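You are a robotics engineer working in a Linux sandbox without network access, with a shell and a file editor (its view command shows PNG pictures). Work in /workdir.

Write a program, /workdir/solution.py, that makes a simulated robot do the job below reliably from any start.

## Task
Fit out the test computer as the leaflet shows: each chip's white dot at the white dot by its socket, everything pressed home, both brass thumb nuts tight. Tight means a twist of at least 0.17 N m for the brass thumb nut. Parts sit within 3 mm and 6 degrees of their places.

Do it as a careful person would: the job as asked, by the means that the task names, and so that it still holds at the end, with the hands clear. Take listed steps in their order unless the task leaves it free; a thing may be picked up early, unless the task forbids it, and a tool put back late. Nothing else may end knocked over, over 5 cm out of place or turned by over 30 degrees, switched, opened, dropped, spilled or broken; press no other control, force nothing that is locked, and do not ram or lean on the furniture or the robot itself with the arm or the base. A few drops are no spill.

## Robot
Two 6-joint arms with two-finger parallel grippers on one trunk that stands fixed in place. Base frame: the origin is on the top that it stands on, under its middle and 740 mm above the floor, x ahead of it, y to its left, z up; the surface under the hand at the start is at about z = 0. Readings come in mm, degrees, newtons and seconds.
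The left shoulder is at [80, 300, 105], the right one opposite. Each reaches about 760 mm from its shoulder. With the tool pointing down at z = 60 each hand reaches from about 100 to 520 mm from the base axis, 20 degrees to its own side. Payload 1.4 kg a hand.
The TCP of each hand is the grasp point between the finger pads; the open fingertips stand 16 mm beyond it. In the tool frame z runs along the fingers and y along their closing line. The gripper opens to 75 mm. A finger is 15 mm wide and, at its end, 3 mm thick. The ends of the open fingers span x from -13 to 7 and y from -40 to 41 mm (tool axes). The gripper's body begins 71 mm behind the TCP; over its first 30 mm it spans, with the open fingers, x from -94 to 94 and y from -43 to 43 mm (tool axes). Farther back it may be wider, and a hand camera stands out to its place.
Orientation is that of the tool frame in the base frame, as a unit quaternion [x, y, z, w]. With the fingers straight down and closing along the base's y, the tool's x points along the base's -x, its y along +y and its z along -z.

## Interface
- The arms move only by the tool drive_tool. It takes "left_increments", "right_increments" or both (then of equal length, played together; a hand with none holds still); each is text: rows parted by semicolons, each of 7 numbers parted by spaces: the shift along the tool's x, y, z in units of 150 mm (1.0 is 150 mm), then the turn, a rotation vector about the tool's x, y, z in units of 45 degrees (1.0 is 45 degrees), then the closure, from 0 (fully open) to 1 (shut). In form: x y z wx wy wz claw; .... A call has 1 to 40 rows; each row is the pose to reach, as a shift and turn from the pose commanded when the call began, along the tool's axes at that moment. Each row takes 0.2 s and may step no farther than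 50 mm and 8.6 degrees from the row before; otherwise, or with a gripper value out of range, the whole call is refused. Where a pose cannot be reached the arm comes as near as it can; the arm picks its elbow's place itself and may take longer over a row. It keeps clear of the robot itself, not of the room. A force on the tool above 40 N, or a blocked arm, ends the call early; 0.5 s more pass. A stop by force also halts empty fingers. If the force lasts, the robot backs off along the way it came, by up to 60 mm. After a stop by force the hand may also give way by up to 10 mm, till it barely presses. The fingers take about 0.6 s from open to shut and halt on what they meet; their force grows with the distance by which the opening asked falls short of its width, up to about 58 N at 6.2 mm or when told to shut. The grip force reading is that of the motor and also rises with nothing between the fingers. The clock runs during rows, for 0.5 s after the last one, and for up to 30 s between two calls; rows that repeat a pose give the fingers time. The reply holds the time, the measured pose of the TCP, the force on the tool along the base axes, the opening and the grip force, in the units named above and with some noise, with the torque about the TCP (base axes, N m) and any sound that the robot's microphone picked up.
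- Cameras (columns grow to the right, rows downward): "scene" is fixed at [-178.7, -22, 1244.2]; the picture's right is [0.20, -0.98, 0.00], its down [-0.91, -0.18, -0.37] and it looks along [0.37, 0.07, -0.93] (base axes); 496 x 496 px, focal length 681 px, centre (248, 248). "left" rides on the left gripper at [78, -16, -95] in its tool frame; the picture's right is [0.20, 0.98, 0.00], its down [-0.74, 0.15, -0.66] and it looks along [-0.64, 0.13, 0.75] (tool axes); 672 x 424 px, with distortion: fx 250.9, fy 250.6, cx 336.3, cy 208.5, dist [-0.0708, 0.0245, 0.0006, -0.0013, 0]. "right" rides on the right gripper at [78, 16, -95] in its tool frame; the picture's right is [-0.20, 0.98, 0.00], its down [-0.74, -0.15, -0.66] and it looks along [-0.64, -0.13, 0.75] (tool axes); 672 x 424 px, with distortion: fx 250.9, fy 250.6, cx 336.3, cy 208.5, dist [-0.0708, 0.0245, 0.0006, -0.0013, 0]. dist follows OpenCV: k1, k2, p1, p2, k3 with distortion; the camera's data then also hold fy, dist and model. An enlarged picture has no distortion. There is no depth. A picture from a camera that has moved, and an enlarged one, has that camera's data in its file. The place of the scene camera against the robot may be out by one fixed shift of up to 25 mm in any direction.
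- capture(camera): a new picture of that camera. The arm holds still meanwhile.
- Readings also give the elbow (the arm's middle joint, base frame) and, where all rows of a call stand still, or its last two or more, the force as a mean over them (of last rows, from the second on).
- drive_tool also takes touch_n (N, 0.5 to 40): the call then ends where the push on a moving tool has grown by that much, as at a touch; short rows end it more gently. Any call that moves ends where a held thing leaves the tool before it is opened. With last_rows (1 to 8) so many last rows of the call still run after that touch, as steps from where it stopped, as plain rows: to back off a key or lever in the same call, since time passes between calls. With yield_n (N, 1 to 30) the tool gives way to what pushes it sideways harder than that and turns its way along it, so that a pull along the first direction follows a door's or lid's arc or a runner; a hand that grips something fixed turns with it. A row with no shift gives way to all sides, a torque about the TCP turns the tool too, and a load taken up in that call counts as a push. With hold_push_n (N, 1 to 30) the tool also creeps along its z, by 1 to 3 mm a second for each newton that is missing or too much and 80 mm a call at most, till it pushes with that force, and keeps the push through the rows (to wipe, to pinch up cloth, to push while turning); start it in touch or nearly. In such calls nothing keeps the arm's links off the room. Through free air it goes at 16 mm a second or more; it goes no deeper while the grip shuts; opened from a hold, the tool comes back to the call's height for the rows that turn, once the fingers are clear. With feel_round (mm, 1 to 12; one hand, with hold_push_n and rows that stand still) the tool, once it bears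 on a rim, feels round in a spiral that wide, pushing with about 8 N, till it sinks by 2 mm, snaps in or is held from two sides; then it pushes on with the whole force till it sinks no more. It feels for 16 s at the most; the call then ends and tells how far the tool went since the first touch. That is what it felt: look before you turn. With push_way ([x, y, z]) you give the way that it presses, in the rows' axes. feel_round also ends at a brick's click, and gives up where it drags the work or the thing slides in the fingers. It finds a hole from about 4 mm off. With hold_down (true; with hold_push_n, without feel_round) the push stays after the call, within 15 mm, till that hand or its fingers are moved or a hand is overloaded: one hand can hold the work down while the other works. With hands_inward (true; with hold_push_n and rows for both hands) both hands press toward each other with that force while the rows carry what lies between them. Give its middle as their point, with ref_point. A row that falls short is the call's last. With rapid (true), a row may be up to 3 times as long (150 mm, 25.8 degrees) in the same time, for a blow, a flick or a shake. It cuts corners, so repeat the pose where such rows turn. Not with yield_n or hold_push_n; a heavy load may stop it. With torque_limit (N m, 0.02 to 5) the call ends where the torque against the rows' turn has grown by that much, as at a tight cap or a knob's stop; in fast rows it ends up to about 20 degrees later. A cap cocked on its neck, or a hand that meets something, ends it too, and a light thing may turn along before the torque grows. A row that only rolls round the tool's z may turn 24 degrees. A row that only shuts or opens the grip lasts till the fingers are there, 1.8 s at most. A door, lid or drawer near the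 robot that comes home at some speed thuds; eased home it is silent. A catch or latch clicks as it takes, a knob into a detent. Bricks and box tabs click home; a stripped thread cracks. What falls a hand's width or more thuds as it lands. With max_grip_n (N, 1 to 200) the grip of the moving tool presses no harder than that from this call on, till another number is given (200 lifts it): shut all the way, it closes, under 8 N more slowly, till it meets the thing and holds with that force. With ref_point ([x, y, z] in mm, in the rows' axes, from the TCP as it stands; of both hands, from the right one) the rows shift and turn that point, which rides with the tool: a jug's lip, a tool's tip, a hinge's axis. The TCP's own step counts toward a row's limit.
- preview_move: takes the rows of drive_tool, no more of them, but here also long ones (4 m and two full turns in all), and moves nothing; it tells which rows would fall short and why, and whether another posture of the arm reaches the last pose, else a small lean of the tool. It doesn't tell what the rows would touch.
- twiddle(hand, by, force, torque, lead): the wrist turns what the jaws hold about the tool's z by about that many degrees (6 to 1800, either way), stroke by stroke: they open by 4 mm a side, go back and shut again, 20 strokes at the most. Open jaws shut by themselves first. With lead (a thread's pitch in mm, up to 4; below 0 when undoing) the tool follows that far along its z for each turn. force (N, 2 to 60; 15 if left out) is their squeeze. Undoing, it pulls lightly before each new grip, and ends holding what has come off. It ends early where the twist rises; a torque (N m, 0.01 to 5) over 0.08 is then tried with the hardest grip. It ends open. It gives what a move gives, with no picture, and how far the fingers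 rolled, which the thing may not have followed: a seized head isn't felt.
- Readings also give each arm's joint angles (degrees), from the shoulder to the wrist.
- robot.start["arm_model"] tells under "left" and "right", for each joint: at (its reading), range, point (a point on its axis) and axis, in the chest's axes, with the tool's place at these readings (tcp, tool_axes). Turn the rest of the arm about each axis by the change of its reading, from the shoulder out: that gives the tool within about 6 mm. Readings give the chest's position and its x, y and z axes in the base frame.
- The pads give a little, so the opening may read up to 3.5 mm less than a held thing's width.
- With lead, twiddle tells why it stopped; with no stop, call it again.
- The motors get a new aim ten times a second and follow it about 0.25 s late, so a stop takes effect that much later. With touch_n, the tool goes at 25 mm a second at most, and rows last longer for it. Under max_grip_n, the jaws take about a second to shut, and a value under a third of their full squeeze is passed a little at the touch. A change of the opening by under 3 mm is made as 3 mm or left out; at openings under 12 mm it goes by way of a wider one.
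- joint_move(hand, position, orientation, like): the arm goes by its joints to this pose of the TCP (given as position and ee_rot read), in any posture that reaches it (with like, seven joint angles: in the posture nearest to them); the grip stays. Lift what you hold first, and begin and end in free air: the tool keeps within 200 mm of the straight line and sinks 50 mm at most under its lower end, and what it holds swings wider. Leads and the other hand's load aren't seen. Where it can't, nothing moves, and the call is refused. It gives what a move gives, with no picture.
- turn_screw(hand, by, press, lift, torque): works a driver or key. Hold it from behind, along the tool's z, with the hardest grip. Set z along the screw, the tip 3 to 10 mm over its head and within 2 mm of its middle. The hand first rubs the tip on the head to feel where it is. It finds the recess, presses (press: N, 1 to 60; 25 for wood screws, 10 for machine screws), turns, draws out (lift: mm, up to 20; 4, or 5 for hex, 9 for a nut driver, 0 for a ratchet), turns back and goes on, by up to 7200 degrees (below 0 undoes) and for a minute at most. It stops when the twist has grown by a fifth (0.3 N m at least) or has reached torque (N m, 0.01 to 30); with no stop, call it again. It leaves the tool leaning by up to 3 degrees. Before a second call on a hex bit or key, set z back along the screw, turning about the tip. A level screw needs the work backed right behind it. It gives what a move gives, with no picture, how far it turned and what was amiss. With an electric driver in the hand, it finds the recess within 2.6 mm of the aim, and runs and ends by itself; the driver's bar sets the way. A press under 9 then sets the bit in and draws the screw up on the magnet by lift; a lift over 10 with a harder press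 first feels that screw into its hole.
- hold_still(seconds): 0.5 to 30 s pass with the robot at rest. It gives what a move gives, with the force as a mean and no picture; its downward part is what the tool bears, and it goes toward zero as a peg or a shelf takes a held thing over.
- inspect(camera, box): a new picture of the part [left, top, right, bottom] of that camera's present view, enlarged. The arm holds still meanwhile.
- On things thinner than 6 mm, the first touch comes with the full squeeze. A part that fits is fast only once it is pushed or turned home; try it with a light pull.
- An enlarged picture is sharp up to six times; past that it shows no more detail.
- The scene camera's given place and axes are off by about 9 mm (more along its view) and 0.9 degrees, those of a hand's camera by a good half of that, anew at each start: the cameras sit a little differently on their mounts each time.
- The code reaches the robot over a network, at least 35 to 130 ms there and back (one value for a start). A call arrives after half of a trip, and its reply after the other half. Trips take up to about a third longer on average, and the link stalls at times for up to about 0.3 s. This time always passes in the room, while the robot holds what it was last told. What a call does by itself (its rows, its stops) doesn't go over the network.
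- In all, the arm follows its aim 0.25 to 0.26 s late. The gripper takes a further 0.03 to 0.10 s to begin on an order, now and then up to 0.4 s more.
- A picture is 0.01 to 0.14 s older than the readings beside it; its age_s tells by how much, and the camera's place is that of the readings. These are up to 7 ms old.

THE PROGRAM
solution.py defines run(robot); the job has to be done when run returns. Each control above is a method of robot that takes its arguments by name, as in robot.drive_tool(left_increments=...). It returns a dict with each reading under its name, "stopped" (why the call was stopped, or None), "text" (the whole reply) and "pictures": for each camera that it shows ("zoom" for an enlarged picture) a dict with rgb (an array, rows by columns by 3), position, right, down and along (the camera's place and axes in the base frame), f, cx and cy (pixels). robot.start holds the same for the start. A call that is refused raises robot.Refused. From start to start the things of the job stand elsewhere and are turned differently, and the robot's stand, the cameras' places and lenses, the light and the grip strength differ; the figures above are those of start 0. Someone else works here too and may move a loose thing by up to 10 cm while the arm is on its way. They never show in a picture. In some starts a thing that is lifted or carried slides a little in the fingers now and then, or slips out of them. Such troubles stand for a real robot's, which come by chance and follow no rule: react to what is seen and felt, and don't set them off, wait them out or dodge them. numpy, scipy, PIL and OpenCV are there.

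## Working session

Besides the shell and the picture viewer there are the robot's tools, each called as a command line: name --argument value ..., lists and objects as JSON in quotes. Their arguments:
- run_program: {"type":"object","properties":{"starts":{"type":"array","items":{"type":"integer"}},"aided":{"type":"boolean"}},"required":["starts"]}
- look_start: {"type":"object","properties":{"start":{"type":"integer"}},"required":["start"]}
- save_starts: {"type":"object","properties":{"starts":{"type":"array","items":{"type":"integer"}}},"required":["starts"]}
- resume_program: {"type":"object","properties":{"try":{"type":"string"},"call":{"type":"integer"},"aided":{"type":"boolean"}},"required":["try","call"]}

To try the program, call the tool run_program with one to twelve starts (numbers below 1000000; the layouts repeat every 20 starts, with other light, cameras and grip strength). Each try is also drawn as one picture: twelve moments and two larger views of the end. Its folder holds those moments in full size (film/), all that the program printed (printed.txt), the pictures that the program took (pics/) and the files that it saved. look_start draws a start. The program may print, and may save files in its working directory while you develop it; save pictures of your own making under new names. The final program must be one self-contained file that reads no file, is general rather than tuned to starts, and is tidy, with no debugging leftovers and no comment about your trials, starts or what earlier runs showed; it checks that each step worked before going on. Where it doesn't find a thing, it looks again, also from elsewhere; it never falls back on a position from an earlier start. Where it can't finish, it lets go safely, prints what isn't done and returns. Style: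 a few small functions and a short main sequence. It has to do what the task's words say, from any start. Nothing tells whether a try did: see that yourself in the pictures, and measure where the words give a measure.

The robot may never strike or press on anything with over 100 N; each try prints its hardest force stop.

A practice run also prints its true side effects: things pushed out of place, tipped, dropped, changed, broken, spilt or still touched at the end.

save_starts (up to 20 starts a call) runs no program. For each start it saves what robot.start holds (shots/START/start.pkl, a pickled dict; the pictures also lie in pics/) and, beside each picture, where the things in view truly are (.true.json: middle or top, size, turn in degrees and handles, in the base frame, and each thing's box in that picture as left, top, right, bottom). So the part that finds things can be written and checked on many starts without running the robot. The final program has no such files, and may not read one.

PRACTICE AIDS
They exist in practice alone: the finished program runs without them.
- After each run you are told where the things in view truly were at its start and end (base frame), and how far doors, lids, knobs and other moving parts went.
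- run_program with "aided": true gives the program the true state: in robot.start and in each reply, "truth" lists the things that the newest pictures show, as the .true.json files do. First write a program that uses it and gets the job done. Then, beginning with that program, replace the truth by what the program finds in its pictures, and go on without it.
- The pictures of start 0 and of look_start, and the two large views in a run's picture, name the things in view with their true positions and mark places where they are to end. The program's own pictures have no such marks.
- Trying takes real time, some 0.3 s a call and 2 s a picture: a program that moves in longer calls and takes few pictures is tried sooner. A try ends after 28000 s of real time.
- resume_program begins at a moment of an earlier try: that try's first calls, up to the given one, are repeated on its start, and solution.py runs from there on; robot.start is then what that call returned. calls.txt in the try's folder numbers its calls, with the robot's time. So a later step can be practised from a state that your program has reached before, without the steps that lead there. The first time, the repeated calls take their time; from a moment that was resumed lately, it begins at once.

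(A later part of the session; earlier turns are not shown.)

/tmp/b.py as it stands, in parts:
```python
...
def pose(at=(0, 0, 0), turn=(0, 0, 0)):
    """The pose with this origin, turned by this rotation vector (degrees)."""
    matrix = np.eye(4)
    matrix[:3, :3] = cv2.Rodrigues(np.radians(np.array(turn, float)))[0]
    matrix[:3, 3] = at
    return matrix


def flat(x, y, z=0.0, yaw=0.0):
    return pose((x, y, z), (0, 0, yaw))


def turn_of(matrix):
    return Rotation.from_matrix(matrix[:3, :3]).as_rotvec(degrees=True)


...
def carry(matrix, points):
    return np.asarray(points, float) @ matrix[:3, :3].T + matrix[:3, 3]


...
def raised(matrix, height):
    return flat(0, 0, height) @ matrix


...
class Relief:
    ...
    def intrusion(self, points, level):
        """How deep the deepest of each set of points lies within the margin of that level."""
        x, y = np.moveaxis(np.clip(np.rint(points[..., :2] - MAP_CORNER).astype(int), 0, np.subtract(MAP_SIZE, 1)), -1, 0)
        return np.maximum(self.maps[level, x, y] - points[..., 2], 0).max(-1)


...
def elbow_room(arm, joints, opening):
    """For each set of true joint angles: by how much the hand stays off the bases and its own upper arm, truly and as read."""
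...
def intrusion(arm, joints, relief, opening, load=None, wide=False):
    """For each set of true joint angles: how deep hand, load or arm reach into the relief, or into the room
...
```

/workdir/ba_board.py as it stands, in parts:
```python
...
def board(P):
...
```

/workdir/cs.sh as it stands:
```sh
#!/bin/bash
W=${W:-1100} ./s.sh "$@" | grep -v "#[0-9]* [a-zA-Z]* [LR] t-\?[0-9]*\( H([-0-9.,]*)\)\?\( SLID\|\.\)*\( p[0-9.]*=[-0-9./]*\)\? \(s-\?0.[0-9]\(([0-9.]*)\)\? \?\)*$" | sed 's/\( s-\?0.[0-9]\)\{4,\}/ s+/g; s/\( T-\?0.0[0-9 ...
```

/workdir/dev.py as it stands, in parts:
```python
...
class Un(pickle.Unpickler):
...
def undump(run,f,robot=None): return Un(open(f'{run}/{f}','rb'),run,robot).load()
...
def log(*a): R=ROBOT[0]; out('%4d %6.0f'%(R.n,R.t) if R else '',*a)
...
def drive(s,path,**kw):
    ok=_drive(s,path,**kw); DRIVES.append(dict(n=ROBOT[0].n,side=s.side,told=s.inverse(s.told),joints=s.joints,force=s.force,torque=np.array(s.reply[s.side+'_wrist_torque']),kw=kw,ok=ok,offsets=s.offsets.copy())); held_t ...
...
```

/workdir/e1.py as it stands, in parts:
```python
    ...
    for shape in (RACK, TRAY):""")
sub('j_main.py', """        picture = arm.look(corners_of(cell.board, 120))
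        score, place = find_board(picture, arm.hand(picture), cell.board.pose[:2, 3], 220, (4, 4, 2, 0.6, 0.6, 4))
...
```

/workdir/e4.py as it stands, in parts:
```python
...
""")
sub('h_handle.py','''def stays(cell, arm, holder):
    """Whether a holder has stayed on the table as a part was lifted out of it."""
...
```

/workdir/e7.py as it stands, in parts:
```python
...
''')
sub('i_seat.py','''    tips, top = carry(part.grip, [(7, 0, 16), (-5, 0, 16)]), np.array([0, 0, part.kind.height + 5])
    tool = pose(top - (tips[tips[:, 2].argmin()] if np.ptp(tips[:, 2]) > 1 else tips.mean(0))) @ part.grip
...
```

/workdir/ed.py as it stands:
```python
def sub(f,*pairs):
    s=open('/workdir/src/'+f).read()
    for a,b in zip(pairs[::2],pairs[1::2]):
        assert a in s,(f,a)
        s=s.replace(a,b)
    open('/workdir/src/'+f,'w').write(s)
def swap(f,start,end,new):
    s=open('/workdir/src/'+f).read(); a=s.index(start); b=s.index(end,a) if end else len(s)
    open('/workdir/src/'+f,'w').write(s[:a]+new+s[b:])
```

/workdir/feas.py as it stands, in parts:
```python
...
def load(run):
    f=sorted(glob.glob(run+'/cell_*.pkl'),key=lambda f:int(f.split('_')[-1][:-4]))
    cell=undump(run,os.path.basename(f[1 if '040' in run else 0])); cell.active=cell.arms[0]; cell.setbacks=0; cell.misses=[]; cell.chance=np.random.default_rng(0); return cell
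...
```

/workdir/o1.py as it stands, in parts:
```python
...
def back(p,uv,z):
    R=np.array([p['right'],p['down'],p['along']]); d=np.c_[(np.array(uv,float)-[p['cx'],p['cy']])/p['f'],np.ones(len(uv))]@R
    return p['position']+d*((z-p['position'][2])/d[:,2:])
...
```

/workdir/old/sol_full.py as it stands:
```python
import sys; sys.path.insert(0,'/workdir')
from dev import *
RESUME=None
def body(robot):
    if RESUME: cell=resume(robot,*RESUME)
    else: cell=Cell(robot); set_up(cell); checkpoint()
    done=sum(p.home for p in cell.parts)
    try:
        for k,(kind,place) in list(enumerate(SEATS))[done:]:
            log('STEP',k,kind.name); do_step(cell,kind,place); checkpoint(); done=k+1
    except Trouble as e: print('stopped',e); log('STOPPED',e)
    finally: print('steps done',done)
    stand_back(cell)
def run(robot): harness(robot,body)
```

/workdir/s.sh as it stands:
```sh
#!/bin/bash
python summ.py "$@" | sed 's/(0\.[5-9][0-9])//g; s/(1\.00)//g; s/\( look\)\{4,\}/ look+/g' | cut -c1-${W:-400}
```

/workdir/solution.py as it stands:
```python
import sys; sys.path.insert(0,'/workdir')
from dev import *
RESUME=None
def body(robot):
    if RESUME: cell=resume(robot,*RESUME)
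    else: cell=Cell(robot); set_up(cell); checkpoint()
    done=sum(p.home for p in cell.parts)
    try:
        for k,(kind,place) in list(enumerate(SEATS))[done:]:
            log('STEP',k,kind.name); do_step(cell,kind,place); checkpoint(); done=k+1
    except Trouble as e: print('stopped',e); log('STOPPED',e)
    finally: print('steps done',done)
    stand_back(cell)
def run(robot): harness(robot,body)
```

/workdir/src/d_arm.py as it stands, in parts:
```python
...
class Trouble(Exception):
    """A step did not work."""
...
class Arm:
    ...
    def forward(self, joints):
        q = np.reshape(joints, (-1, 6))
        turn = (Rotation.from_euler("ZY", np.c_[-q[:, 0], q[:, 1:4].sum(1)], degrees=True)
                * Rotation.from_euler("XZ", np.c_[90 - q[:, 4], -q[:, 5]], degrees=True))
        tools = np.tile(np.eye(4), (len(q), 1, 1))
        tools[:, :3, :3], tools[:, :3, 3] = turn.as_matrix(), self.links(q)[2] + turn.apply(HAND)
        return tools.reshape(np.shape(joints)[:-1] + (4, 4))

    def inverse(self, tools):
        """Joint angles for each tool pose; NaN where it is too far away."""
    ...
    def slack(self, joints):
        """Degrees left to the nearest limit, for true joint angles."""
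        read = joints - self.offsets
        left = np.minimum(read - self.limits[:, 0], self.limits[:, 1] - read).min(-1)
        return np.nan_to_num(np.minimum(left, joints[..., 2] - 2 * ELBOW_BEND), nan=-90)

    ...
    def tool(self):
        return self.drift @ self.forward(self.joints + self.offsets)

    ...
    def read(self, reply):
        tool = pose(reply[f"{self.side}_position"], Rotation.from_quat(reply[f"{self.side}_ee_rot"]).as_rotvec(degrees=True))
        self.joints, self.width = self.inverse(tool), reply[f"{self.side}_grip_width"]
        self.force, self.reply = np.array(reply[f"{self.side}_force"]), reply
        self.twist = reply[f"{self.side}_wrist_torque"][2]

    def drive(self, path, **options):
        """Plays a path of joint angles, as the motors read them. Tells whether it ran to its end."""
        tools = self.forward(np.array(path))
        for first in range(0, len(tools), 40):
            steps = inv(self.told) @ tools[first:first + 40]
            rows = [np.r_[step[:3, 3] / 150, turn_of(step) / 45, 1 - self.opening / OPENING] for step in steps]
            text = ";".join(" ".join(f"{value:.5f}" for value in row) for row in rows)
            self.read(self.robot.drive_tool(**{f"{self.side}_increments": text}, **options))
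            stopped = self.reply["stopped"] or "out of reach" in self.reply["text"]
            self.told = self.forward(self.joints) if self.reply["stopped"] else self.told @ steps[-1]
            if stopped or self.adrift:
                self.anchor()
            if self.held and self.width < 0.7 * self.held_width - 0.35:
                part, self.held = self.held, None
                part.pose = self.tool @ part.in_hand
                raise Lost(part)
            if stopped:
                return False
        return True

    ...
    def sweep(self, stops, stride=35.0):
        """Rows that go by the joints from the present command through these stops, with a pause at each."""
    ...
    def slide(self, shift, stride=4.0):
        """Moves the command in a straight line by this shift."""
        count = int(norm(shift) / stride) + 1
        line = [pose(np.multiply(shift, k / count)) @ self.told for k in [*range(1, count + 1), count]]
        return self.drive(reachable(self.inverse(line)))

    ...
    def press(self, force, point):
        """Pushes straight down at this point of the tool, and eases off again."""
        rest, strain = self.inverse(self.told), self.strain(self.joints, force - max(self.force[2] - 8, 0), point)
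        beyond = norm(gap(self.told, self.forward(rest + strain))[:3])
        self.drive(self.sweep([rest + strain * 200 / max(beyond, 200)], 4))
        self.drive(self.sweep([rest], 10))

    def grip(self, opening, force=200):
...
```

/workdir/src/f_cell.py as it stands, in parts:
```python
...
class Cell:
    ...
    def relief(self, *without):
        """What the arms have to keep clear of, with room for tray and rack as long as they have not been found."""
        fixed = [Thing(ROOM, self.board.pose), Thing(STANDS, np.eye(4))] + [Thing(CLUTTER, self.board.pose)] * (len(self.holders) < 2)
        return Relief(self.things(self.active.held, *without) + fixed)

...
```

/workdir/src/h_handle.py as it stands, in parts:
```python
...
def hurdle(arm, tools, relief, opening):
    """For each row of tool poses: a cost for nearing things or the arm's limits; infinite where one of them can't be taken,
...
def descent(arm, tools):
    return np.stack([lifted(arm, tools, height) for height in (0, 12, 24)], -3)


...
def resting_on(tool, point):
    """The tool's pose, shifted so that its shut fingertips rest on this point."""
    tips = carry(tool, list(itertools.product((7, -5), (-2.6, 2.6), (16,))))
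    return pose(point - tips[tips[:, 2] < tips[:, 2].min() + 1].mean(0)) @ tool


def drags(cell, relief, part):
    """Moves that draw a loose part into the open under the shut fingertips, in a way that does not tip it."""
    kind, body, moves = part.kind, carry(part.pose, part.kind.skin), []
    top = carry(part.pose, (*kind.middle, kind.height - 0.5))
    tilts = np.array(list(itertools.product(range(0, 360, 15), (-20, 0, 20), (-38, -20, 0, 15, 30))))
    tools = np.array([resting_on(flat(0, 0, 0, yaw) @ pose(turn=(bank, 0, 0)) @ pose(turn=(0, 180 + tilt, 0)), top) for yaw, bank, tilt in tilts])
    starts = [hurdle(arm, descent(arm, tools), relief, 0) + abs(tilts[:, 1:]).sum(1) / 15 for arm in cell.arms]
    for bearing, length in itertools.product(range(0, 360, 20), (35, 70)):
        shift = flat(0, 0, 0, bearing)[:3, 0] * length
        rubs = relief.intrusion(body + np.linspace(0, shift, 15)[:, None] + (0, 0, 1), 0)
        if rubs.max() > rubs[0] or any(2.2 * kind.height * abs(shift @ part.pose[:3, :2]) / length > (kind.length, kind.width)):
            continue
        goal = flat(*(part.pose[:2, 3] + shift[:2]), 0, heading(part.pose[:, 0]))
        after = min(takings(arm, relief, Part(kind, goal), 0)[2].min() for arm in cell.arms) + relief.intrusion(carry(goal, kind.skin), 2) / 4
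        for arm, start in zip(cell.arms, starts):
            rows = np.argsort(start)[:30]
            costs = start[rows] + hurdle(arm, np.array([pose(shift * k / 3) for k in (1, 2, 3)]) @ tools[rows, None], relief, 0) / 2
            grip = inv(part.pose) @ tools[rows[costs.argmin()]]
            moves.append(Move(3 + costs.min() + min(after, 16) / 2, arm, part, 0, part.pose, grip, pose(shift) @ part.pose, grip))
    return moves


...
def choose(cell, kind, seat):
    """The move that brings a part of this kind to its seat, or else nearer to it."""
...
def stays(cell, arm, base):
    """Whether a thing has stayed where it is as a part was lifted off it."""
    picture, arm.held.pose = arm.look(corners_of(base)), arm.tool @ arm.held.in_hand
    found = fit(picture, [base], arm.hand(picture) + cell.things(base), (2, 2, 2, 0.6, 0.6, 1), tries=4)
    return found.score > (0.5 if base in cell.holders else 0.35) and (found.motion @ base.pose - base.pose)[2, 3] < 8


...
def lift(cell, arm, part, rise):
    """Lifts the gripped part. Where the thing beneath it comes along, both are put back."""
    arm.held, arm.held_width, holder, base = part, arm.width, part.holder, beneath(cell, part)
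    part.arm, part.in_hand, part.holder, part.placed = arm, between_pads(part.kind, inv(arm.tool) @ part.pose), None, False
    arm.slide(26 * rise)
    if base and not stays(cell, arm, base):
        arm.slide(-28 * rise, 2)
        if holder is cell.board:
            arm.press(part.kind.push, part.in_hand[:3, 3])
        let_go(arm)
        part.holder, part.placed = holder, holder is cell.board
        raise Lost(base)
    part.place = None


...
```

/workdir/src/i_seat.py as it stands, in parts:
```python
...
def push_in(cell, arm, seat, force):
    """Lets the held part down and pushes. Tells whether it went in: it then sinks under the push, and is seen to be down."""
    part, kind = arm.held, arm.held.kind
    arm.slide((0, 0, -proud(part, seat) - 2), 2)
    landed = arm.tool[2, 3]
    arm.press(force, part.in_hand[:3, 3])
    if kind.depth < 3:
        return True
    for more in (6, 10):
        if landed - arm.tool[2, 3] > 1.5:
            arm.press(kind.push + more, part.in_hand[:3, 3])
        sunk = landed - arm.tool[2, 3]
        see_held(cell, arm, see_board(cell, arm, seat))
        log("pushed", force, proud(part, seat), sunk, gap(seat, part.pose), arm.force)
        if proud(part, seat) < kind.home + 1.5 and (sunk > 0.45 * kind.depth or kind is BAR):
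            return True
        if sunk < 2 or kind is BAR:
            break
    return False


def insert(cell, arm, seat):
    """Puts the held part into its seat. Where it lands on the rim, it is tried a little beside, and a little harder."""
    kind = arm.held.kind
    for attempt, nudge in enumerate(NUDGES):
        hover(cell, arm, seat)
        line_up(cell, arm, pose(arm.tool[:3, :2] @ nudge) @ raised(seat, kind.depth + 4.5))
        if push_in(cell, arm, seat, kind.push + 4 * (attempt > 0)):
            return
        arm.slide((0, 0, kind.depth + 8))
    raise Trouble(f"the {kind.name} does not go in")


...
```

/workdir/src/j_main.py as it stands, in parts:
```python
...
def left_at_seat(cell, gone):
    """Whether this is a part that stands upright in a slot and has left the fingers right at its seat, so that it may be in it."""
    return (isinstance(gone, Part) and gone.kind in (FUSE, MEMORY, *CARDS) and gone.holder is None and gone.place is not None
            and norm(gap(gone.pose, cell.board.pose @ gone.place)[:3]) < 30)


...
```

```bash
cd /workdir && cat t92.py; cat src/e_plan.py; grep -n "STANDS\|^ROOM" src/b_models.py | cut -c1-250
```

```text
from dev import *
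import dev
def test(run,n,k):
    run=glob.glob('/workdir/runs/'+run)[0]
    class R: pass
    cell=Un(open(f'{run}/cell_{n}.pkl','rb'),run,None).load()
    kind,place=SEATS[k]; t=time.time()
    for _ in range(3):
        m=choose(cell,kind,cell.board.pose@place)
        print(' ',os.path.basename(run),k,m.arm.side,m.direct,m.width>0,'%.1f'%m.cost,m.start[:3,3].round(),m.goal[:3,3].round(),'lean %.0f'%lean(m.hold) if m.direct else '','%.1fs'%(time.time()-t))
        if m.direct: break
        m.part.pose=m.goal
def cps(run):
    L=open(glob.glob('/workdir/runs/'+run)[0]+'/log.txt').read().split('\n'); return {int(l.split()[3]):int(l.split()[0]) for l in L if ' STEP ' in l}
for run in sys.argv[1:]:
    C=cps(run)
    for k in (5,6): test(run,C[k],k)


# ---------------------------------------------------------------- keeping clear

MARGINS = np.array([1, 4, 12, 42])
MAP_CORNER, MAP_SIZE = np.array([-300, -700]), (1100, 1700)
TUCKED = (-20, 85, 70)
PARKED = np.array([0, *TUCKED, 90, 0.0])
SHOWING, WATCHING = np.array([42, 15, 70, 80, 90, 0.0]), np.array([-45, -20, 85, 78, 90, 0.0])    # for the left arm to show, the right to watch
TIP_SKIN = {side: skin(finger(side)[:1], 2) for side in (-1, 1)}
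FINGER_SKIN = {side: skin([(np.concatenate([corners for corners, _ in finger(side)[1:]]), BLACK)], 7) for side in (-1, 1)}
BODY_SKIN = skin(PALM + WRIST, 8)
# The left hand's core and one of its fingers, as the robot itself keeps them off its bases and arms.
CORE_SKIN = skin([box(71, -19, -117, -84, 27, 8, BLACK), box(-46, 0, -90, -74, 82, 63, BLACK)], 20)
JAW_SKIN = skin([box(-42, 8, -67, -51, 83, 15, BLACK), box(-18, 1.5, -27, -8, 32, 3, BLACK)], 20)


class Relief:
    """The height of whatever stands on the table, widened by each of the margins."""

    def __init__(self, things):
        solids = [carry(thing.pose, corners) for thing in things for corners in thing.shape.corners]
        heights = np.zeros(MAP_SIZE, np.float32)
        for corners in sorted(solids, key=lambda corners: corners[:, 2].max()):
            outline = cv2.convexHull(np.rint(16 * (corners[:, :2] - MAP_CORNER)[:, ::-1]).astype(np.int32))
            cv2.fillConvexPoly(heights, outline, corners[:, 2].max(), shift=4)
        self.maps = np.array([cv2.dilate(heights, np.ones((2 * m - 1,) * 2, np.uint8)) + m - 1 for m in MARGINS])

    def intrusion(self, points, level):
        """How deep the deepest of each set of points lies within the margin of that level."""
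        x, y = np.moveaxis(np.clip(np.rint(points[..., :2] - MAP_CORNER).astype(int), 0, np.subtract(MAP_SIZE, 1)), -1, 0)
        return np.maximum(self.maps[level, x, y] - points[..., 2], 0).max(-1)


def distance(points, a, b):
    """From the nearest of each set of points to the line from a to b."""
    share = np.clip(((points - a) * (b - a)).sum(-1) / ((b - a) ** 2).sum(-1), 0, 1)
    return norm(points - a - share[..., None] * (b - a), axis=-1).min(-1)


def placed(tools, points):
    return points @ tools[:, :3, :3].transpose(0, 2, 1) + tools[:, None, :3, 3]


def elbow_room(arm, joints, opening):
    """For each set of true joint angles: by how much the hand stays off the bases and its own upper arm, truly and as read."""
    jaw, both = JAW_SKIN + (0, opening / 2, 0), np.r_[joints, joints - arm.offsets]
    hand = placed(arm.forward(both), np.r_[CORE_SKIN, jaw, jaw * (1, -1, 1)] * (1, np.sign(arm.foot.imag), 1))
    ground = arm.foot + 22 * np.exp(-1j * np.radians(both[:, :1]))
    shoulder = np.stack([ground.real, ground.imag, np.full(ground.shape, SHOULDER[1])], -1)
    room = [norm(np.maximum(abs(abs(hand) - (58, 300, 0)) - (39, 102, 61), 0), axis=2).min(1) - 7,
            norm(hand - shoulder, axis=2).min(1) - 54, distance(hand, shoulder, arm.links(both)[0][:, None]) - 38]
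    return np.reshape(room, (6, -1)).min(0)


def intrusion(arm, joints, relief, opening, load=None, wide=False):
    """For each set of true joint angles: how deep hand, load or arm reach into the relief, or into the room
    that is kept round this arm and round the other one, which is parked. Fingertips and load count five times."""
    tools, (elbow, wrist, centre, motor) = arm.forward(joints), arm.links(joints)
    tips, rest = (np.concatenate([part[side] + (0, side * opening / 2, 0) for side in (-1, 1)]) for part in (TIP_SKIN, FINGER_SKIN))
    fine, hand = placed(tools, tips if load is None else np.r_[tips, load]), placed(tools, np.r_[rest, BODY_SKIN])
    bones = np.stack([elbow + (0, 33, 0), *np.linspace(elbow, wrist, 5), centre, motor], 1)
    depths = [5 * relief.intrusion(fine, np.where(wide, 2, 0)[..., None]), relief.intrusion(hand, np.where(wide, 2, 1)[..., None]),
              relief.intrusion(bones, 3), np.where(wide, 12, 1) - elbow_room(arm, joints, opening)]
    other = np.array([*[(arm.foot.real, arm.foot.imag, z) for z in (0, SHOULDER[1])], *arm.links(PARKED)[:3],
                      *carry(arm.forward(PARKED), [(40, 0, -100), (0, 0, 0)])]) * (1, -1, 1)
    for a, b in zip(other, other[1:]):
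        depths += [78 - distance(hand[:, ::12], a, b), 120 - distance(bones, a, b)]
    return np.max(depths, 0)


def lifted(arm, tools, height):
    """Tool poses raised by this height; close to the arm's base they also draw away from it, between the fingers."""
    out, along = (tools[..., :3, 3] - (arm.foot.real, arm.foot.imag, 0)) * (1, 1, 0), np.cross(tools[..., :3, 1], (0, 0, 1))
    radius, moved = norm(out, axis=-1), np.array(tools)
    moved[..., :3, 3] += height * (along * ((along * out).sum(-1) / radius * np.clip((150 - radius) / 40, 0, 1))[..., None] + (0, 0, 1))
    return moved


def above(arm, joints, height):
    """The posture that lifts the tool by this height, as nearly as the joints allow."""
    higher = arm.inverse(lifted(arm, arm.forward(joints), height))
    higher = np.where(np.isnan(higher).any(-1, keepdims=True), joints - (0, height / 8, 0, 0, 0, 0), higher)
    return np.clip(higher, arm.limits[:, 0] + arm.offsets + 2, arm.limits[:, 1] + arm.offsets - 2)


def detours(arm, joints):
    """Ways out from a posture, each a list of stops: straight up, then folded back, swung aside or tucked in high."""
    ways = []
    for higher in [joints] + [above(arm, joints, height) for height in (25, 60, 110)]:
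        ways += [[higher], [higher, higher - (0, 12, 0, 0, 0, 0)], [higher, np.r_[joints[0], TUCKED, joints[4:]]]]
    aside = [[higher, higher + (swing, 0, 0, 0, 0, 0), np.r_[joints[0] + swing, TUCKED, joints[4:]]] for swing in (-25, 25)]
    return ways + aside + [[higher, np.r_[joints[0], TUCKED, 90, 0]]]


def route(arm, goal, relief, load=None):
    """Stops, as true joint angles, on a clear way to the goal."""
    start, opening = arm.joints + arm.offsets, max(arm.width, arm.opening)
    ends = arm.forward(np.array([start, goal]))[:, :3, 3]

    @functools.cache
    def fault(a, b):
        joints = np.linspace(a, b, int(abs(np.subtract(b, a) * (1, 1, 1, 0.6, 0.5, 0.4)).max() / 1.5) + 2)
        away = norm(arm.forward(joints)[:, None, :3, 3] - ends, axis=2).min(1)
        near = np.minimum(intrusion(arm, joints, relief, opening, load, away > 45), 4)[away > 6].sum()
        return near and near / 20 + np.minimum(intrusion(arm, joints, relief, opening, load), 4)[away > 6].sum()

    ways = [[start, *out, *back[::-1], goal] for out in detours(arm, start) for back in detours(arm, goal)]
    least, best = 8 + 8 * min(intrusion(arm, start[None], relief, arm.width, load)[0], 4), None
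    for way in sorted(ways, key=lambda way: abs(np.diff(way, axis=0))[:, :4].max(1).sum()):
        legs = [(tuple(a), tuple(b)) for a, b in zip(way, way[1:]) if abs(b - a).max() > 1e-6]
        if all(total < least for total in itertools.accumulate(fault(*leg) for leg in legs)):
            least, best = sum(fault(*leg) for leg in legs), [np.array(b) for _, b in legs]
            if least == 0:
                break
    if best is None:
        raise Trouble("there is no clear way")
    return best or [goal]


def viewpoints(arm, target, distances, relief):
    """True joint angles from which the camera sees the target above the fingers, and its lines of sight."""
    sight, tools = arm.mount[:3, :3] @ (0, -0.243, 0.97), []
    for bearing, dip, bank, reach in itertools.product(range(0, 360, 20), (40, 55, 70, 85), (-20, 0, 20), distances):
        tool = flat(0, 0, 0, bearing) @ pose(turn=(bank, 0, 0)) @ pose(turn=(0, 180 + dip - 63, 0))
        tool[:3, 3] = target - tool[:3, :3] @ (arm.mount[:3, 3] + reach * sight)
        tools.append(tool)
    joints = arm.inverse(np.array(tools))
    rows = np.flatnonzero(arm.slack(joints) > 4)
    rows = rows[intrusion(arm, joints[rows], relief, OPENING, wide=True) == 0] if len(rows) else rows
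    return joints[rows], np.array(tools)[rows, :3, :3] @ sight


def back_off(arm, height):
    arm.drive(arm.sweep([above(arm, arm.inverse(arm.told), height)], 4))
27:ROOM = Shape([box(WALL - 200, 0, -1, 900, 400, 1600, WHITE), box(NEIGHBOUR + 300, 30, 0, 55, 600, 400, WHITE)]
29:STANDS = Shape([drum(0, 0, 0, 90, 96, BLACK), drum(0, 0, 0, 900, 56, BLACK)] + [box(58, y, 0, 3, 72, 200, BLACK) for y in (-300, 300)]
```

```bash
cd /workdir && cat > t95.py <<'EOF'
from dev import *
run=glob.glob('/workdir/runs/077_start131')[0]
cell=Un(open(f'{run}/cell_416.pkl','rb'),run,None).load()
part=[p for p in cell.parts if p.kind is LYING_FUSE][0]; print(gap(np.eye(4),part.pose)); relief=cell.relief(part); kind=part.kind
top = carry(part.pose, (*kind.middle, kind.height - 0.5)); print(top)
tilts = np.array(list(itertools.product(range(0, 360, 15), (-40,-30,-20,-10, 0,10, 20,30,40), (-55,-46,-38, -20, 0, 15, 30,40))))
tools = np.array([resting_on(flat(0, 0, 0, yaw) @ pose(turn=(bank, 0, 0)) @ pose(turn=(0, 180 + tilt, 0)), top) for yaw, bank, tilt in tilts])
for arm in cell.arms:
    c=hurdle(arm, descent(arm, tools), relief, 0)
    print(arm.side,np.isfinite(c).sum())
    for k in np.argsort(c)[:8]:
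        if np.isfinite(c[k]): print('  ',tilts[k],c[k].round(1),arm.inverse(tools[k]).round(),elbow_room(arm,arm.inverse(tools[k:k+1]),0).round(1))
    j=arm.inverse(tools); ok=arm.slack(j)>2; print(' reach',ok.sum())
    if ok.any():
        er=elbow_room(arm,j[ok],0); it=intrusion(arm,j[ok],relief,0)
        for k in np.argsort(it)[:5]: print('  ',tilts[ok][k],it[k].round(1),er[k].round(1),j[ok][k].round())
EOF
python t95.py; python -c "
import cv2,glob
f=sorted(glob.glob('/workdir/runs/077_start131/film/*'))
print(f)"
```

```text
[ 115.46  302.61   -0.19    0.04    0.33 -179.4 ]
[107.17 302.5    4.46]
left 7
   [105  40 -20] 9.1 [ -7.   1. 143.  78. 105.  97.] [16.1]
   [270 -40 -20] 11.2 [ -6.   1. 143.  77.  74. -95.] [16.5]
   [285 -40 -20] 25.6 [-17.   0. 144.  77.  71. -91.] [9.3]
   [300 -40 -20] 70.3 [-27.  -1. 145.  76.  68. -88.] [0.9]
   [285 -40 -38] 81.6 [ -37.    6.  143.   80.   67. -108.] [1.4]
   [105  30 -20] 93.7 [ -5. -12. 147.  77. 105.  99.] [0.2]
   [285 -30 -38] 136.5 [ -40.   -5.  147.   80.   67. -114.] [-0.8]
 reach 988
   [255 -40  15] 0.0 2.1 [ 40.   4. 145.  73.  88. -71.]
   [105  40  15] 0.0 2.1 [-41.   5. 145.  73.  93.  70.]
   [105  40   0] 0.0 7.1 [-27.   0. 144.  74.  98.  80.]
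   [285 -40 -20] 0.0 9.3 [-17.   0. 144.  77.  71. -91.]
   [105  40 -20] 0.0 16.1 [ -7.   1. 143.  78. 105.  97.]
right 0
 reach 284
   [ 90  40 -38] 14.2 10.8 [-73.  64.  44.  35. 131. -12.]
   [ 90  40 -46] 17.8 5.1 [-74.  54.  67.  12. 129. -19.]
   [ 75  40 -38] 19.2 -3.6 [-75.  52.  69.  13. 120. -27.]
   [ 75  40 -46] 20.4 -1.7 [-76.  47.  83.  -4. 116. -32.]
   [ 90  30 -46] 21.5 3.0 [-76.  52.  68.  15. 121. -12.]
['/workdir/runs/077_start131/film/00_0s.png', '/workdir/runs/077_start131/film/01_36s.png', '/workdir/runs/077_start131/film/02_81s.png', '/workdir/runs/077_start131/film/03_115s.png', '/workdir/runs/077_start131/film/04_151s.png', '/workdir/runs/077_start131/film/05_196s.png', '/workdir/runs/077_start131/film/06_278s.png', '/workdir/runs/077_start131/film/07_355s.png', '/workdir/runs/077_start131/film/08_444s.png', '/workdir/runs/077_start131/film/09_550s.png', '/workdir/runs/077_start131/film/10_764s.png', '/workdir/runs/077_start131/film/11_863s.png']
```

```bash
cd /workdir && grep -H "dragged" runs/077_start*/log.txt | sed 's/runs.077_start//; s/.log.txt//' | cut -c1-200; python - <<'EOF'
from ed import *
sub('h_handle.py', "itertools.product(range(0, 360, 15), (-20, 0, 20), (-38, -20, 0, 15, 30))", "itertools.product(range(0, 360, 15), (-48, -38, -20, 0, 20, 38, 48), (-38, -20, 0, 15, 30))")
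EOF
cat > t96.py <<'EOF'
from dev import *
run=glob.glob('/workdir/runs/077_start131')[0]
for dx,dy in ((0,0),(-6,0),(0,30),(0,-40),(5,60),(10,0)):
  for turn in (0,60,90,180):
    cell=Un(open(f'{run}/cell_416.pkl','rb'),run,None).load()
    part=[p for p in cell.parts if p.kind is LYING_FUSE][0]; part.pose=flat(dx,dy)@part.pose@flat(0,0,0,turn)
    kind,place=SEATS[6]; t=time.time()
    try:
        m=choose(cell,kind,cell.board.pose@place)
        print(dx,dy,turn,m.arm.side,m.direct,m.width>0,'%.1f'%m.cost,m.start[:3,3].round(),m.goal[:3,3].round(),m.arm.inverse(m.start@m.grip).round(),'%.1fs'%(time.time()-t))
    except Trouble as e: print(dx,dy,turn,e)
EOF
python t96.py
```

```text
129: 278    540 dragged [-2.77  5.2   0.7   0.68  0.49 -0.52] [-2.   2.1  2.9] [([159.0, 269.0, 3.0], [0.0, 5.0], 92.0, 90), ([363.0, 181.0, 3.0], [0.0, 5.0], -69.0, 90)]
129: 391    736 dragged [-6.78  2.24 -3.08  1.3   1.23 -0.39] [-3.2  0.1  1.4] [([239.0, 56.0, 26.0], [17.0, 36.0], 90.0, 0), ([433.0, 183.0, 3.0], [0.0, 5.0], -83.0, 90)]
131: 298    547 dragged [-2.34 -9.09  4.   -2.04 -0.09 -1.52] [-1.9 -0.6  6.1] [([2.0, 422.0, 3.0], [0.0, 5.0], -53.0, 90), ([119.0, 299.0, 3.0], [0.0, 5.0], 88.0, 90)]
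136: 423    825 dragged [ -0.11 -11.72   1.12  -1.41  -0.62  -0.96] [ 0.6 -3.2  4.4] [([487.0, 23.0, 3.0], [0.0, 5.0], 172.0, 90), ([239.0, 56.0, 26.0], [17.0, 36.0], 90.0, 0)]
136: 466    907 dragged [-2.97 10.67 -3.2   1.65  1.11  0.05] [-2.4  1.7  3.1] [([482.0, 14.0, 3.0], [0.0, 5.0], 172.0, 90), ([239.0, 56.0, 26.0], [17.0, 36.0], 90.0, 0)]
152: 339    609 dragged [-30.52  -4.57  -2.86  -0.43   6.57  -0.99] [-5.8 -1.1  2.7] [([398.0, 260.0, 9.0], [6.0, 11.0], 134.0, 90), ([239.0, 56.0, 26.0], [17.0, 36.0], 90.0, 0)]
155: 489    927 dragged [ 8.74  4.03 -8.41  1.54 -3.09  0.73] [-1.1 -0.9 -0.1] [([142.0, 350.0, 6.0], [0.0, 13.0], 96.0, 0)]
0 0 0 left False False 16.2 [115. 303.  -0.] [128. 372.  -0.] [-15.  11. 140.  76. 101.  80.] 1.0s
0 0 60 left False False 16.2 [115. 303.  -0.] [128. 372.  -0.] [ -1.  12. 139.  76. 102.  79.] 1.0s
0 0 90 left False False 15.6 [115. 303.  -0.] [133. 333.  -0.] [-13.   0. 143.  74.  98.  79.] 0.7s
0 0 180 left False False 14.5 [115. 303.  -0.] [103. 372.  -0.] [ -6.   2. 141.  73. 102.  74.] 0.8s
-6 0 0 the fuse is not where it was
-6 0 60 the fuse is not where it was
-6 0 90 left False False 25.7 [109. 303.  -0.] [127. 333.  -0.] [ -4.  -1. 144.  78. 103.  99.] 0.9s
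-6 0 180 left False False 15.5 [109. 303.  -0.] [103. 337.  -0.] [ -8.   7. 140.  72.  99.  61.] 0.7s
0 30 0 left False False 15.3 [115. 333.  -0.] [128. 402.  -0.] [-12.  11. 139.  74. 110.  71.] 0.7s
0 30 60 left False False 14.9 [115. 333.  -0.] [122. 367.  -0.] [ -3.   0. 143.  74.  83. -81.] 0.6s
0 30 90 left False False 14.4 [115. 333.  -0.] [109. 367.  -0.] [-13.   1. 142.  72. 107.  67.] 0.7s
0 30 180 left False False 10.5 [115. 333.  -0.] [103. 402.  -0.] [-15.   3. 140.  72. 108.  66.] 0.7s
0 -40 0 left False False 9.4 [115. 263.  -0.] [128. 194.  -0.] [ 28.   1. 142.  72.  73. -68.] 0.8s
0 -40 60 left False False 14.4 [115. 263.  -0.] [128. 194.  -0.] [ 29.   2. 140.  72.  73. -66.] 0.8s
0 -40 90 left False False 8.0 [115. 263.  -0.] [128. 194.  -0.] [ 29.   3. 139.  72.  73. -67.] 0.8s
0 -40 180 left False False 8.8 [115. 263.  -0.] [128. 194.  -0.] [ 46.  -7. 144.  67.  87. -47.] 0.8s
5 60 0 left False False 8.5 [120. 363.  -0.] [108. 432.  -0.] [-34.   4. 138.  71. 110.  62.] 0.7s
5 60 60 left False False 13.9 [120. 363.  -0.] [147. 340.  -0.] [-43.  -5. 142.  66.  98.  36.] 0.6s
5 60 90 left False False 14.0 [120. 363.  -0.] [138. 332.  -0.] [-42.  -4. 141.  66.  98.  37.] 0.7s
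5 60 180 left False False 7.2 [120. 363.  -0.] [108. 432.  -0.] [-40. -12. 143.  65. 103.  52.] 1.0s
10 0 0 left False False 15.5 [125. 303.  -0.] [119. 337.  -0.] [ -8.   7. 140.  72.  99.  61.] 0.7s
10 0 60 left False False 14.5 [125. 303.  -0.] [113. 372.  -0.] [ -3.   2. 141.  73. 101.  75.] 0.7s
10 0 90 left False False 14.5 [125. 303.  -0.] [113. 372.  -0.] [ -3.   3. 140.  74. 101.  76.] 0.7s
10 0 180 left False False 14.0 [125. 303.  -0.] [132. 337.  -0.] [-17.  -6. 144.  67.  94.  47.] 0.7s
```

```bash
cd /workdir && cat > t97.py <<'EOF'
from dev import *
for run in sorted(glob.glob('/workdir/runs/07[4-7]_start*')):
    try: D=undump(run,'drives.pkl'); cell=undump(run,'cell.pkl'); L=open(run+'/log.txt').read().split('\n')
    except Exception as e: continue
    step=''; N={d['n']:k for k,d in enumerate(D)}
    for l in L:
        w=l.split()
        if len(w)<3: continue
        if w[2]=='STEP': step=' '.join(w[3:])
        if w[2]=='pushed' and 'nut' not in step:
            n=int(w[0]); k=next(k for k,d in enumerate(D) if d['n']>n); a=cell.arms[D[k]['side']=='right']
            z=lambda q:a.forward(q)[2,3]
            up=z(D[k]['told'])-z(D[k-1]['told'])
            if 8<up<24: print(run[-9:],step,'p%.1f/%.1f'%(float(w[4]),float(w[5])),'told %.1f rose %.1f'%(up,z(D[k]['joints'])-z(D[k-1]['joints'])),D[k]['force'])
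EOF
python t97.py | head -70
```

```text
_start109 5 fuse p6.8/0.2 told 14.4 rose 4.0 [-0.6  2.4 -2.5]
_start114 6 fuse p11.2/0.5 told 14.4 rose 1.1 [10.1  1.2 10.2]
_start116 10 memory module p5.7/7.6 told 13.2 rose 0.9 [-0.5  0.   5.3]
_start116 10 memory module p6.7/2.1 told 13.2 rose 2.1 [-2.1 -2.6 -0.4]
_start121 14 blue card p3.5/5.2 told 15.2 rose 0.6 [-3.5 -0.2 -7.1]
_start125 14 blue card p5.7/6.8 told 15.2 rose 1.0 [-2.9 -3.6 -6.4]
```

```bash
cd /workdir && grep -H "blocked" runs/07[2-7]_start*/log.txt | sed 's/runs.//; s/.log.txt//' | cut -c1-130 | head -20; cat > t98.py <<'EOF'
from dev import *
R=[]
for run in sorted(glob.glob('/workdir/runs/07[4-7]_start*')):
    try: D=undump(run,'drives.pkl'); cell=undump(run,'cell.pkl')
    except Exception as e: continue
    for d in D:
        a=cell.arms[d['side']=='right']; T=a.forward(d['told']); P=a.forward(d['joints'])
        if d['force'][2]>15: R.append((norm((T-P)[:3,3]),abs(d['told']-d['joints']).max(),norm(turn_of(inv(P)@T)),d['force'][2],run[-12:],d['n'],(d['told']-d['joints']).round(1)))
print(len(R))
for k in (0,1,2):
    print('by',k)
    for r in sorted(R,key=lambda r:-r[k])[:7]: print('  %.0f mm %.1f deg rot %.1f F %.0f'%r[:4],*r[4:])
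EOF
python t98.py
```

```text
072_start80: 656   1250   REPLY drive_tool {} | stopped in row 8 (right hand): the arm was blocked; the commanded pose is now the 
072_start87: 682   1295   REPLY drive_tool {} | stopped in row 7 (right hand): the arm was blocked; the commanded pose is now the 
075_start112: 877   1626   REPLY drive_tool {} | stopped in row 8 (right hand): the arm was blocked; the commanded pose is now the
077_start125: 806   1552   REPLY drive_tool {} | stopped in row 9 (right hand): the arm was blocked; the commanded pose is now the
077_start127: 760   1420   REPLY drive_tool {} | stopped in row 7 (right hand): the arm was blocked; the commanded pose is now the
077_start152: 686   1238   REPLY drive_tool {} | stopped in row 8 (right hand): the arm was blocked; the commanded pose is now the
1125
by 0
  160 mm 14.9 deg rot 32.7 F 26 075_start106 772 [ 0.   9.8  6.6 14.9 -9.3 -0.2]
  158 mm 14.4 deg rot 32.2 F 27 077_start126 697 [ 0.1  9.3  7.1 14.4 -9.  -0.2]
  156 mm 14.2 deg rot 31.6 F 28 076_start120 702 [ 0.1  9.6  6.7 14.2 -8.6  0.2]
  155 mm 14.2 deg rot 31.6 F 27 076_start132 629 [ 0.1  9.7  6.7 14.2 -8.4  0.1]
  154 mm 14.2 deg rot 31.4 F 27 075_start107 725 [ 0.1  9.4  6.8 14.2 -8.3  0.1]
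  153 mm 14.7 deg rot 33.0 F 30 077_start125 768 [ 0.2 10.4  7.3 14.7 -6.6 -0.1]
  141 mm 13.2 deg rot 29.5 F 27 077_start125 802 [ 0.   9.   6.6 13.2 -6.5  0.1]
by 1
  113 mm 26.3 deg rot 24.1 F 22 075_start115 401 [ -0.    2.4  -0.1 -26.3  -0.8  -0.1]
  104 mm 25.2 deg rot 20.8 F 26 076_start134 424 [ -0.    3.2   1.3 -25.2   1.9   0. ]
  104 mm 25.1 deg rot 20.9 F 26 077_start155 348 [  0.1   3.2   1.1 -25.1  -0.6   0.3]
  100 mm 24.4 deg rot 19.9 F 27 076_start134 320 [  0.1   3.2   1.4 -24.4   1.9   0.1]
  99 mm 24.3 deg rot 21.0 F 27 076_start119 340 [ -0.    2.3   1.1 -24.3   2.1  -0.2]
  103 mm 24.3 deg rot 20.5 F 25 076_start117 414 [  0.1   3.6   1.5 -24.3   6.9  -0.1]
  97 mm 23.9 deg rot 19.3 F 27 076_start123 314 [  0.2   3.1   1.5 -23.9  -0.6   0.2]
by 2
  153 mm 14.7 deg rot 33.0 F 30 077_start125 768 [ 0.2 10.4  7.3 14.7 -6.6 -0.1]
  160 mm 14.9 deg rot 32.7 F 26 075_start106 772 [ 0.   9.8  6.6 14.9 -9.3 -0.2]
  158 mm 14.4 deg rot 32.2 F 27 077_start126 697 [ 0.1  9.3  7.1 14.4 -9.  -0.2]
  155 mm 14.2 deg rot 31.6 F 27 076_start132 629 [ 0.1  9.7  6.7 14.2 -8.4  0.1]
  156 mm 14.2 deg rot 31.6 F 28 076_start120 702 [ 0.1  9.6  6.7 14.2 -8.6  0.2]
  154 mm 14.2 deg rot 31.4 F 27 075_start107 725 [ 0.1  9.4  6.8 14.2 -8.3  0.1]
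  141 mm 13.2 deg rot 29.5 F 27 077_start125 802 [ 0.   9.   6.6 13.2 -6.5  0.1]
```

```bash
cd /workdir && python - <<'EOF'
from ed import *
sub('d_arm.py', """        tools = self.forward(np.array(path))
        for first in range(0, len(tools), 40):
            steps = inv(self.told) @ tools[first:first + 40]
""", """        for tools in np.split(self.forward(np.array(path)), range(len(path) % 40 or 40, len(path), 40)):
            steps = inv(self.told) @ tools
""", """        self.drive(self.sweep([rest + strain * 200 / max(beyond, 200)], 4))
        self.drive(self.sweep([rest], 10))
""", """        down = self.sweep([rest + strain * 200 / max(beyond, 200)], 4)
        if not self.drive(down + down[-1:] * 3 + down[::-3] + [rest] * 2):
            self.drive(self.sweep([rest], 10))

    def pull(self, height):
        \"\"\"Pulls up lightly, to this height above where the tool stands. Tells whether it has risen; if not, it eases off again.\"\"\"
        low, shift = self.tool[2, 3], height + (self.forward(self.joints) - self.told)[2, 3]
        self.slide((0, 0, shift))
        if self.tool[2, 3] > low + 4:
            return True
        self.slide((0, 0, -shift))
        return False
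""")
sub('i_seat.py', '''    """Lets the held part down and pushes. Tells whether it went in: it then sinks under the push, and is seen to be down."""''',
 '''    """Lets the held part down and pushes. Tells whether it went in: it then sinks under the push, and is seen to be down
    or stays under a light pull. One that did not is left raised."""''',
"""        if sunk < 2 or kind is BAR:
            break
    return False
""", """        if sunk < 2 or kind is BAR:
            break
    return not arm.pull(kind.depth + 8) and sunk > 0.6 * kind.depth
""", """            return
        arm.slide((0, 0, kind.depth + 8))
    raise Trouble(f"the {kind.name} does not go in")""", """            return
    raise Trouble(f"the {kind.name} does not go in")""")
sub('h_handle.py', """    arm.slide(26 * rise)
    if base and not stays(cell, arm, base):
""", """    low = arm.tool[2, 3]
    arm.slide(26 * rise)
    if base and (arm.tool[2, 3] < low + 5 or not stays(cell, arm, base)):
""", '''    """Lifts the gripped part. Where the thing beneath it comes along, both are put back."""''',
'''    """Lifts the gripped part. Where it is fast, or the thing beneath it comes along, it is put back."""''')
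sub('j_main.py', '''    """Whether this is a part that stands upright in a slot and has left the fingers right at its seat, so that it may be in it."""
    return (isinstance(gone, Part) and gone.kind in (FUSE, MEMORY, *CARDS) and gone.holder is None and gone.place is not None
            and norm(gap(gone.pose, cell.board.pose @ gone.place)[:3]) < 30)
''', '''    """Whether this is a part that stands upright in a slot and was lost right over its seat, so that it may be in it."""
    return (isinstance(gone, Part) and gone.place is not None and norm(gap(gone.pose, cell.board.pose @ gone.place)[:2]) < 60
            and (gone.kind in (MEMORY, *CARDS) or (gone.kind is FUSE and gone.holder is None)))
''')
EOF
grep -n "def drive" -A22 dev.py | head -30 | cut -c1-220; cat res.sh; grep -n CHECKPOINT runs/077_start125/log.txt | tail -2; grep -n CHECKPOINT runs/077_start131/log.txt | tail -2
```

```text
111:def drive(s,path,**kw):
112-    ok=_drive(s,path,**kw); DRIVES.append(dict(n=ROBOT[0].n,side=s.side,told=s.inverse(s.told),joints=s.joints,force=s.force,torque=np.array(s.reply[s.side+'_wrist_torque']),kw=kw,ok=ok,offsets=s.offsets.copy())); he
113-Arm.drive=drive
114-LASTH=[None]
115-def held_truth(a):
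116-    p=a.held
117-    if not p or not ROBOT[0].truth: LASTH[0]=None; return
118-    P=a.forward(a.joints+a.offsets); c=carry(P@p.in_hand,(p.kind.shape.bounds[:,0].min(0)+p.kind.shape.bounds[:,1].max(0))/2)
119-    T=[t for t in ROBOT[0].truth if p.kind.name.split()[0].lower() in t['name'] and norm(t['centre']-c)<40 and 'holder' not in t['name'] and 'rack' not in t['name']]
120-    if T:
121-        t=min(T,key=lambda t:norm(t['centre']-c)); log('      held',(t['centre']-c).round(0),'tilt',t['tilt'],'est %.0f'%np.degrees(np.arccos((P@p.in_hand)[2,2])),'w',a.width,'F',a.force)
122-def truth(name):
123-    return [(t['centre'],t['foot_top_z'],t['yaw'],t['tilt']) for t in (ROBOT[0].truth or []) if name in t['name']]
124-G['truth']=truth
125-def checkpoint(): dump(CELL[0],'cell_%d.pkl'%ROBOT[0].n); log('CHECKPOINT')
126-def resume(robot,run,n):
127-    run='/workdir/runs/'+run; robot.n=n; cell=CELL[0]=undump(run,'cell_%d.pkl'%n,robot)
128-    cell.misses=[]; cell.searched=getattr(cell,'searched',set()); cell.dropped=[]; cell.setbacks=0; cell.chance=np.random.default_rng(0)
129-    for p in cell.parts: p.home=p.holder is cell.board
130-    for a in cell.arms: a.read(robot.start); a.drift=getattr(a,'drift',np.eye(4)); a.adrift=False
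131-    return cell
132-def side_view(cell,arm,name):
133-    other=cell.arms[arm is cell.arms[0]]; part=arm.held
#!/bin/bash
# res.sh RUN CALL [LAST_STEP]
sed "s/^RESUME=None/RESUME=('$1',$2)/; s/\[done:\]/[done:${3:-}]/" old/sol_full.py > solution.py
864: 687   1285 CHECKPOINT
913: 729   1371 CHECKPOINT
357: 273    495 CHECKPOINT
537: 416    761 CHECKPOINT
```

```bash
cd /workdir && cp old/sol_full.py solution.py; python -c "import core; print('ok')"; W=430 ./cs.sh '077_*' | grep -v "^== 077_start1\(25\|31\)" | grep "==\|!!\|stopped\|NOROUTE" | cut -c1-430 | head -40
```

```text
ok
== 077_start124
641 #12 red R t-30 H(0.4,-0.8,-0.0) SLID.... <stopped in row 33 (right hand)@676> p26=-0.8/6.9 s-0.3
729 #14 blue R t-30 H(0.5,0.0,-0.4) SLID.... SLID p26=5.3/6.3 !!@771 Lost('the board, tray or rack is not where it was') H(10.4,-5.8,8.4).... SLID p26=6.0/7.2 <stopped in row 9 (right hand):@806> p26=5.7/6.8 <stopped in row 4 (right hand):@811> !!@812 Lost('the blue card is not where it was') NOSIGHT+ look+ NOROUTE@974 look NOROUTE@977 !!@
== 077_start126
353 #6 fuse L t-0 !!@358 Lost('the fuse is not where it was') look look L t-0 D(1.0,0.8) H(-0.2,-0.0,-1.3) stood-89 H(0.3,0.9,-3.0) stood-32 H(-1.8,-0.3,-8.6) stood-9 H(-0.0,0.5,3.0)..... p20=0.2/5.5 s-0.1
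== 077_start127
377 #6 fuse L(relay) t-0 D(0.7,0.7) L t-0 !!@401 Lost('the fuse is not where it was') look look L(relay) t-0 D(3.1,1.7) D(0.2,0.6) R t-0 D(2.2,1.4) D(-0.1,0.2) H(-0.5,0.0,3.3) stood-91 H(0.4,-1.4,4.8) stood-35 H(0.4,-0.1,-1.1) stood1 H(0.2,0.1,2.5)... p20=0.2/5.4 s0.1
726 #12 red R t-38 H(0.3,-0.7,-0.1).... <stopped in row 7 (right hand):@760> p26=0.1/6.8 s-0.2
== 077_start128
== 077_start129
347 #6 fuse L(relay) t-10 D(2.3,2.9) D(-0.2,0.5) !!@361 Lost('the fuse is not where it was') look+ L(DRAG) t15 look look look L t-0 D(-0.6,0.2) H(-0.1,-0.4,-0.3) stood-87 H(-0.5,-1.0,-2.7) stood-30 H(-0.9,0.0,-4.0) stood-4 H(-0.1,0.1,-0.0).. p20=0.4/5.4 s-0.1
273 #5 fuse L(DRAG) t0 !!@278 Lost('the fuse is not where it was') look look L(DRAG) t30 NOROUTE@299 NOROUTE@299 NOROUTE@299 look+ L(relay) t15 D(3.0,1.6) D(0.2,0.6) L t-0 D(2.0,1.4) D(0.0,-0.6) H(-0.3,-0.1,-0.6) stood-108 H(0.2,-0.9,-1.1) stood-49 H(-2.3,0.5,-9.6) stood-10 H(0.9,-0.2,6.4)... p20=0.5/4.8 s0.1
416 #6 fuse !!@416 Lost('the fuse is not where it was') look look !!@427 Lost('the fuse is not where it was') look look !!@438 Lost('the fuse is not where it was') look look !!@448 Lost('the fuse is not where it was') look look !!@459 Lost('the fuse is not where it was') look look !!@469 Lost('the fuse is not where it was') look look !!@480 Lost('the fuse is not where it was')
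== 077_start133
== 077_start136
381 #6 fuse R(relay) t-30 !!@394 Lost('the clamp bar is not where it was') look look look L(DRAG) t0 look look R(relay) t-38 !!@444 Lost('the fuse is not where it was') look look L(DRAG) t-9 look look R(relay) t-30 D(-1.3,-1.7) D(-0.3,-0.3) L t-0 D(2.4,1.2) H(0.3,-0.7,4.3) stood-91 H(1.3,-1.1,5.6) stood-37 H(0.5,-0.2,-0.5) stood1 H(0.2,0.2,3.3)... p20=0.0/5.3 s-0.0
== 077_start152
653 #12 red R t-38 H(0.5,0.9,-0.6)... <stopped in row 8 (right hand):@686> p26=-0.2/6.8 s-0.4
822 #16 thumb R t-38 D(0.1,1.4) H(-2.2,2.9,-0.8)... p-4=6.0 strokeleft..21 <None@860> !!@861 Trouble('the arm was stopped on its way') strokeleft..21 <None@873> !!@874 Trouble('the arm was stopped on its way') strokeleft..21 s5.5 s5.3 s4.9 s4.6 s4.1 s3.7 s3.3 s2.9 s2.4 s1.9 s1.5 s1.1 s0.7 T0+ s0.4 T0+ T0.30 s0.0 T0.23 T0.43
== 077_start154
== 077_start155
```

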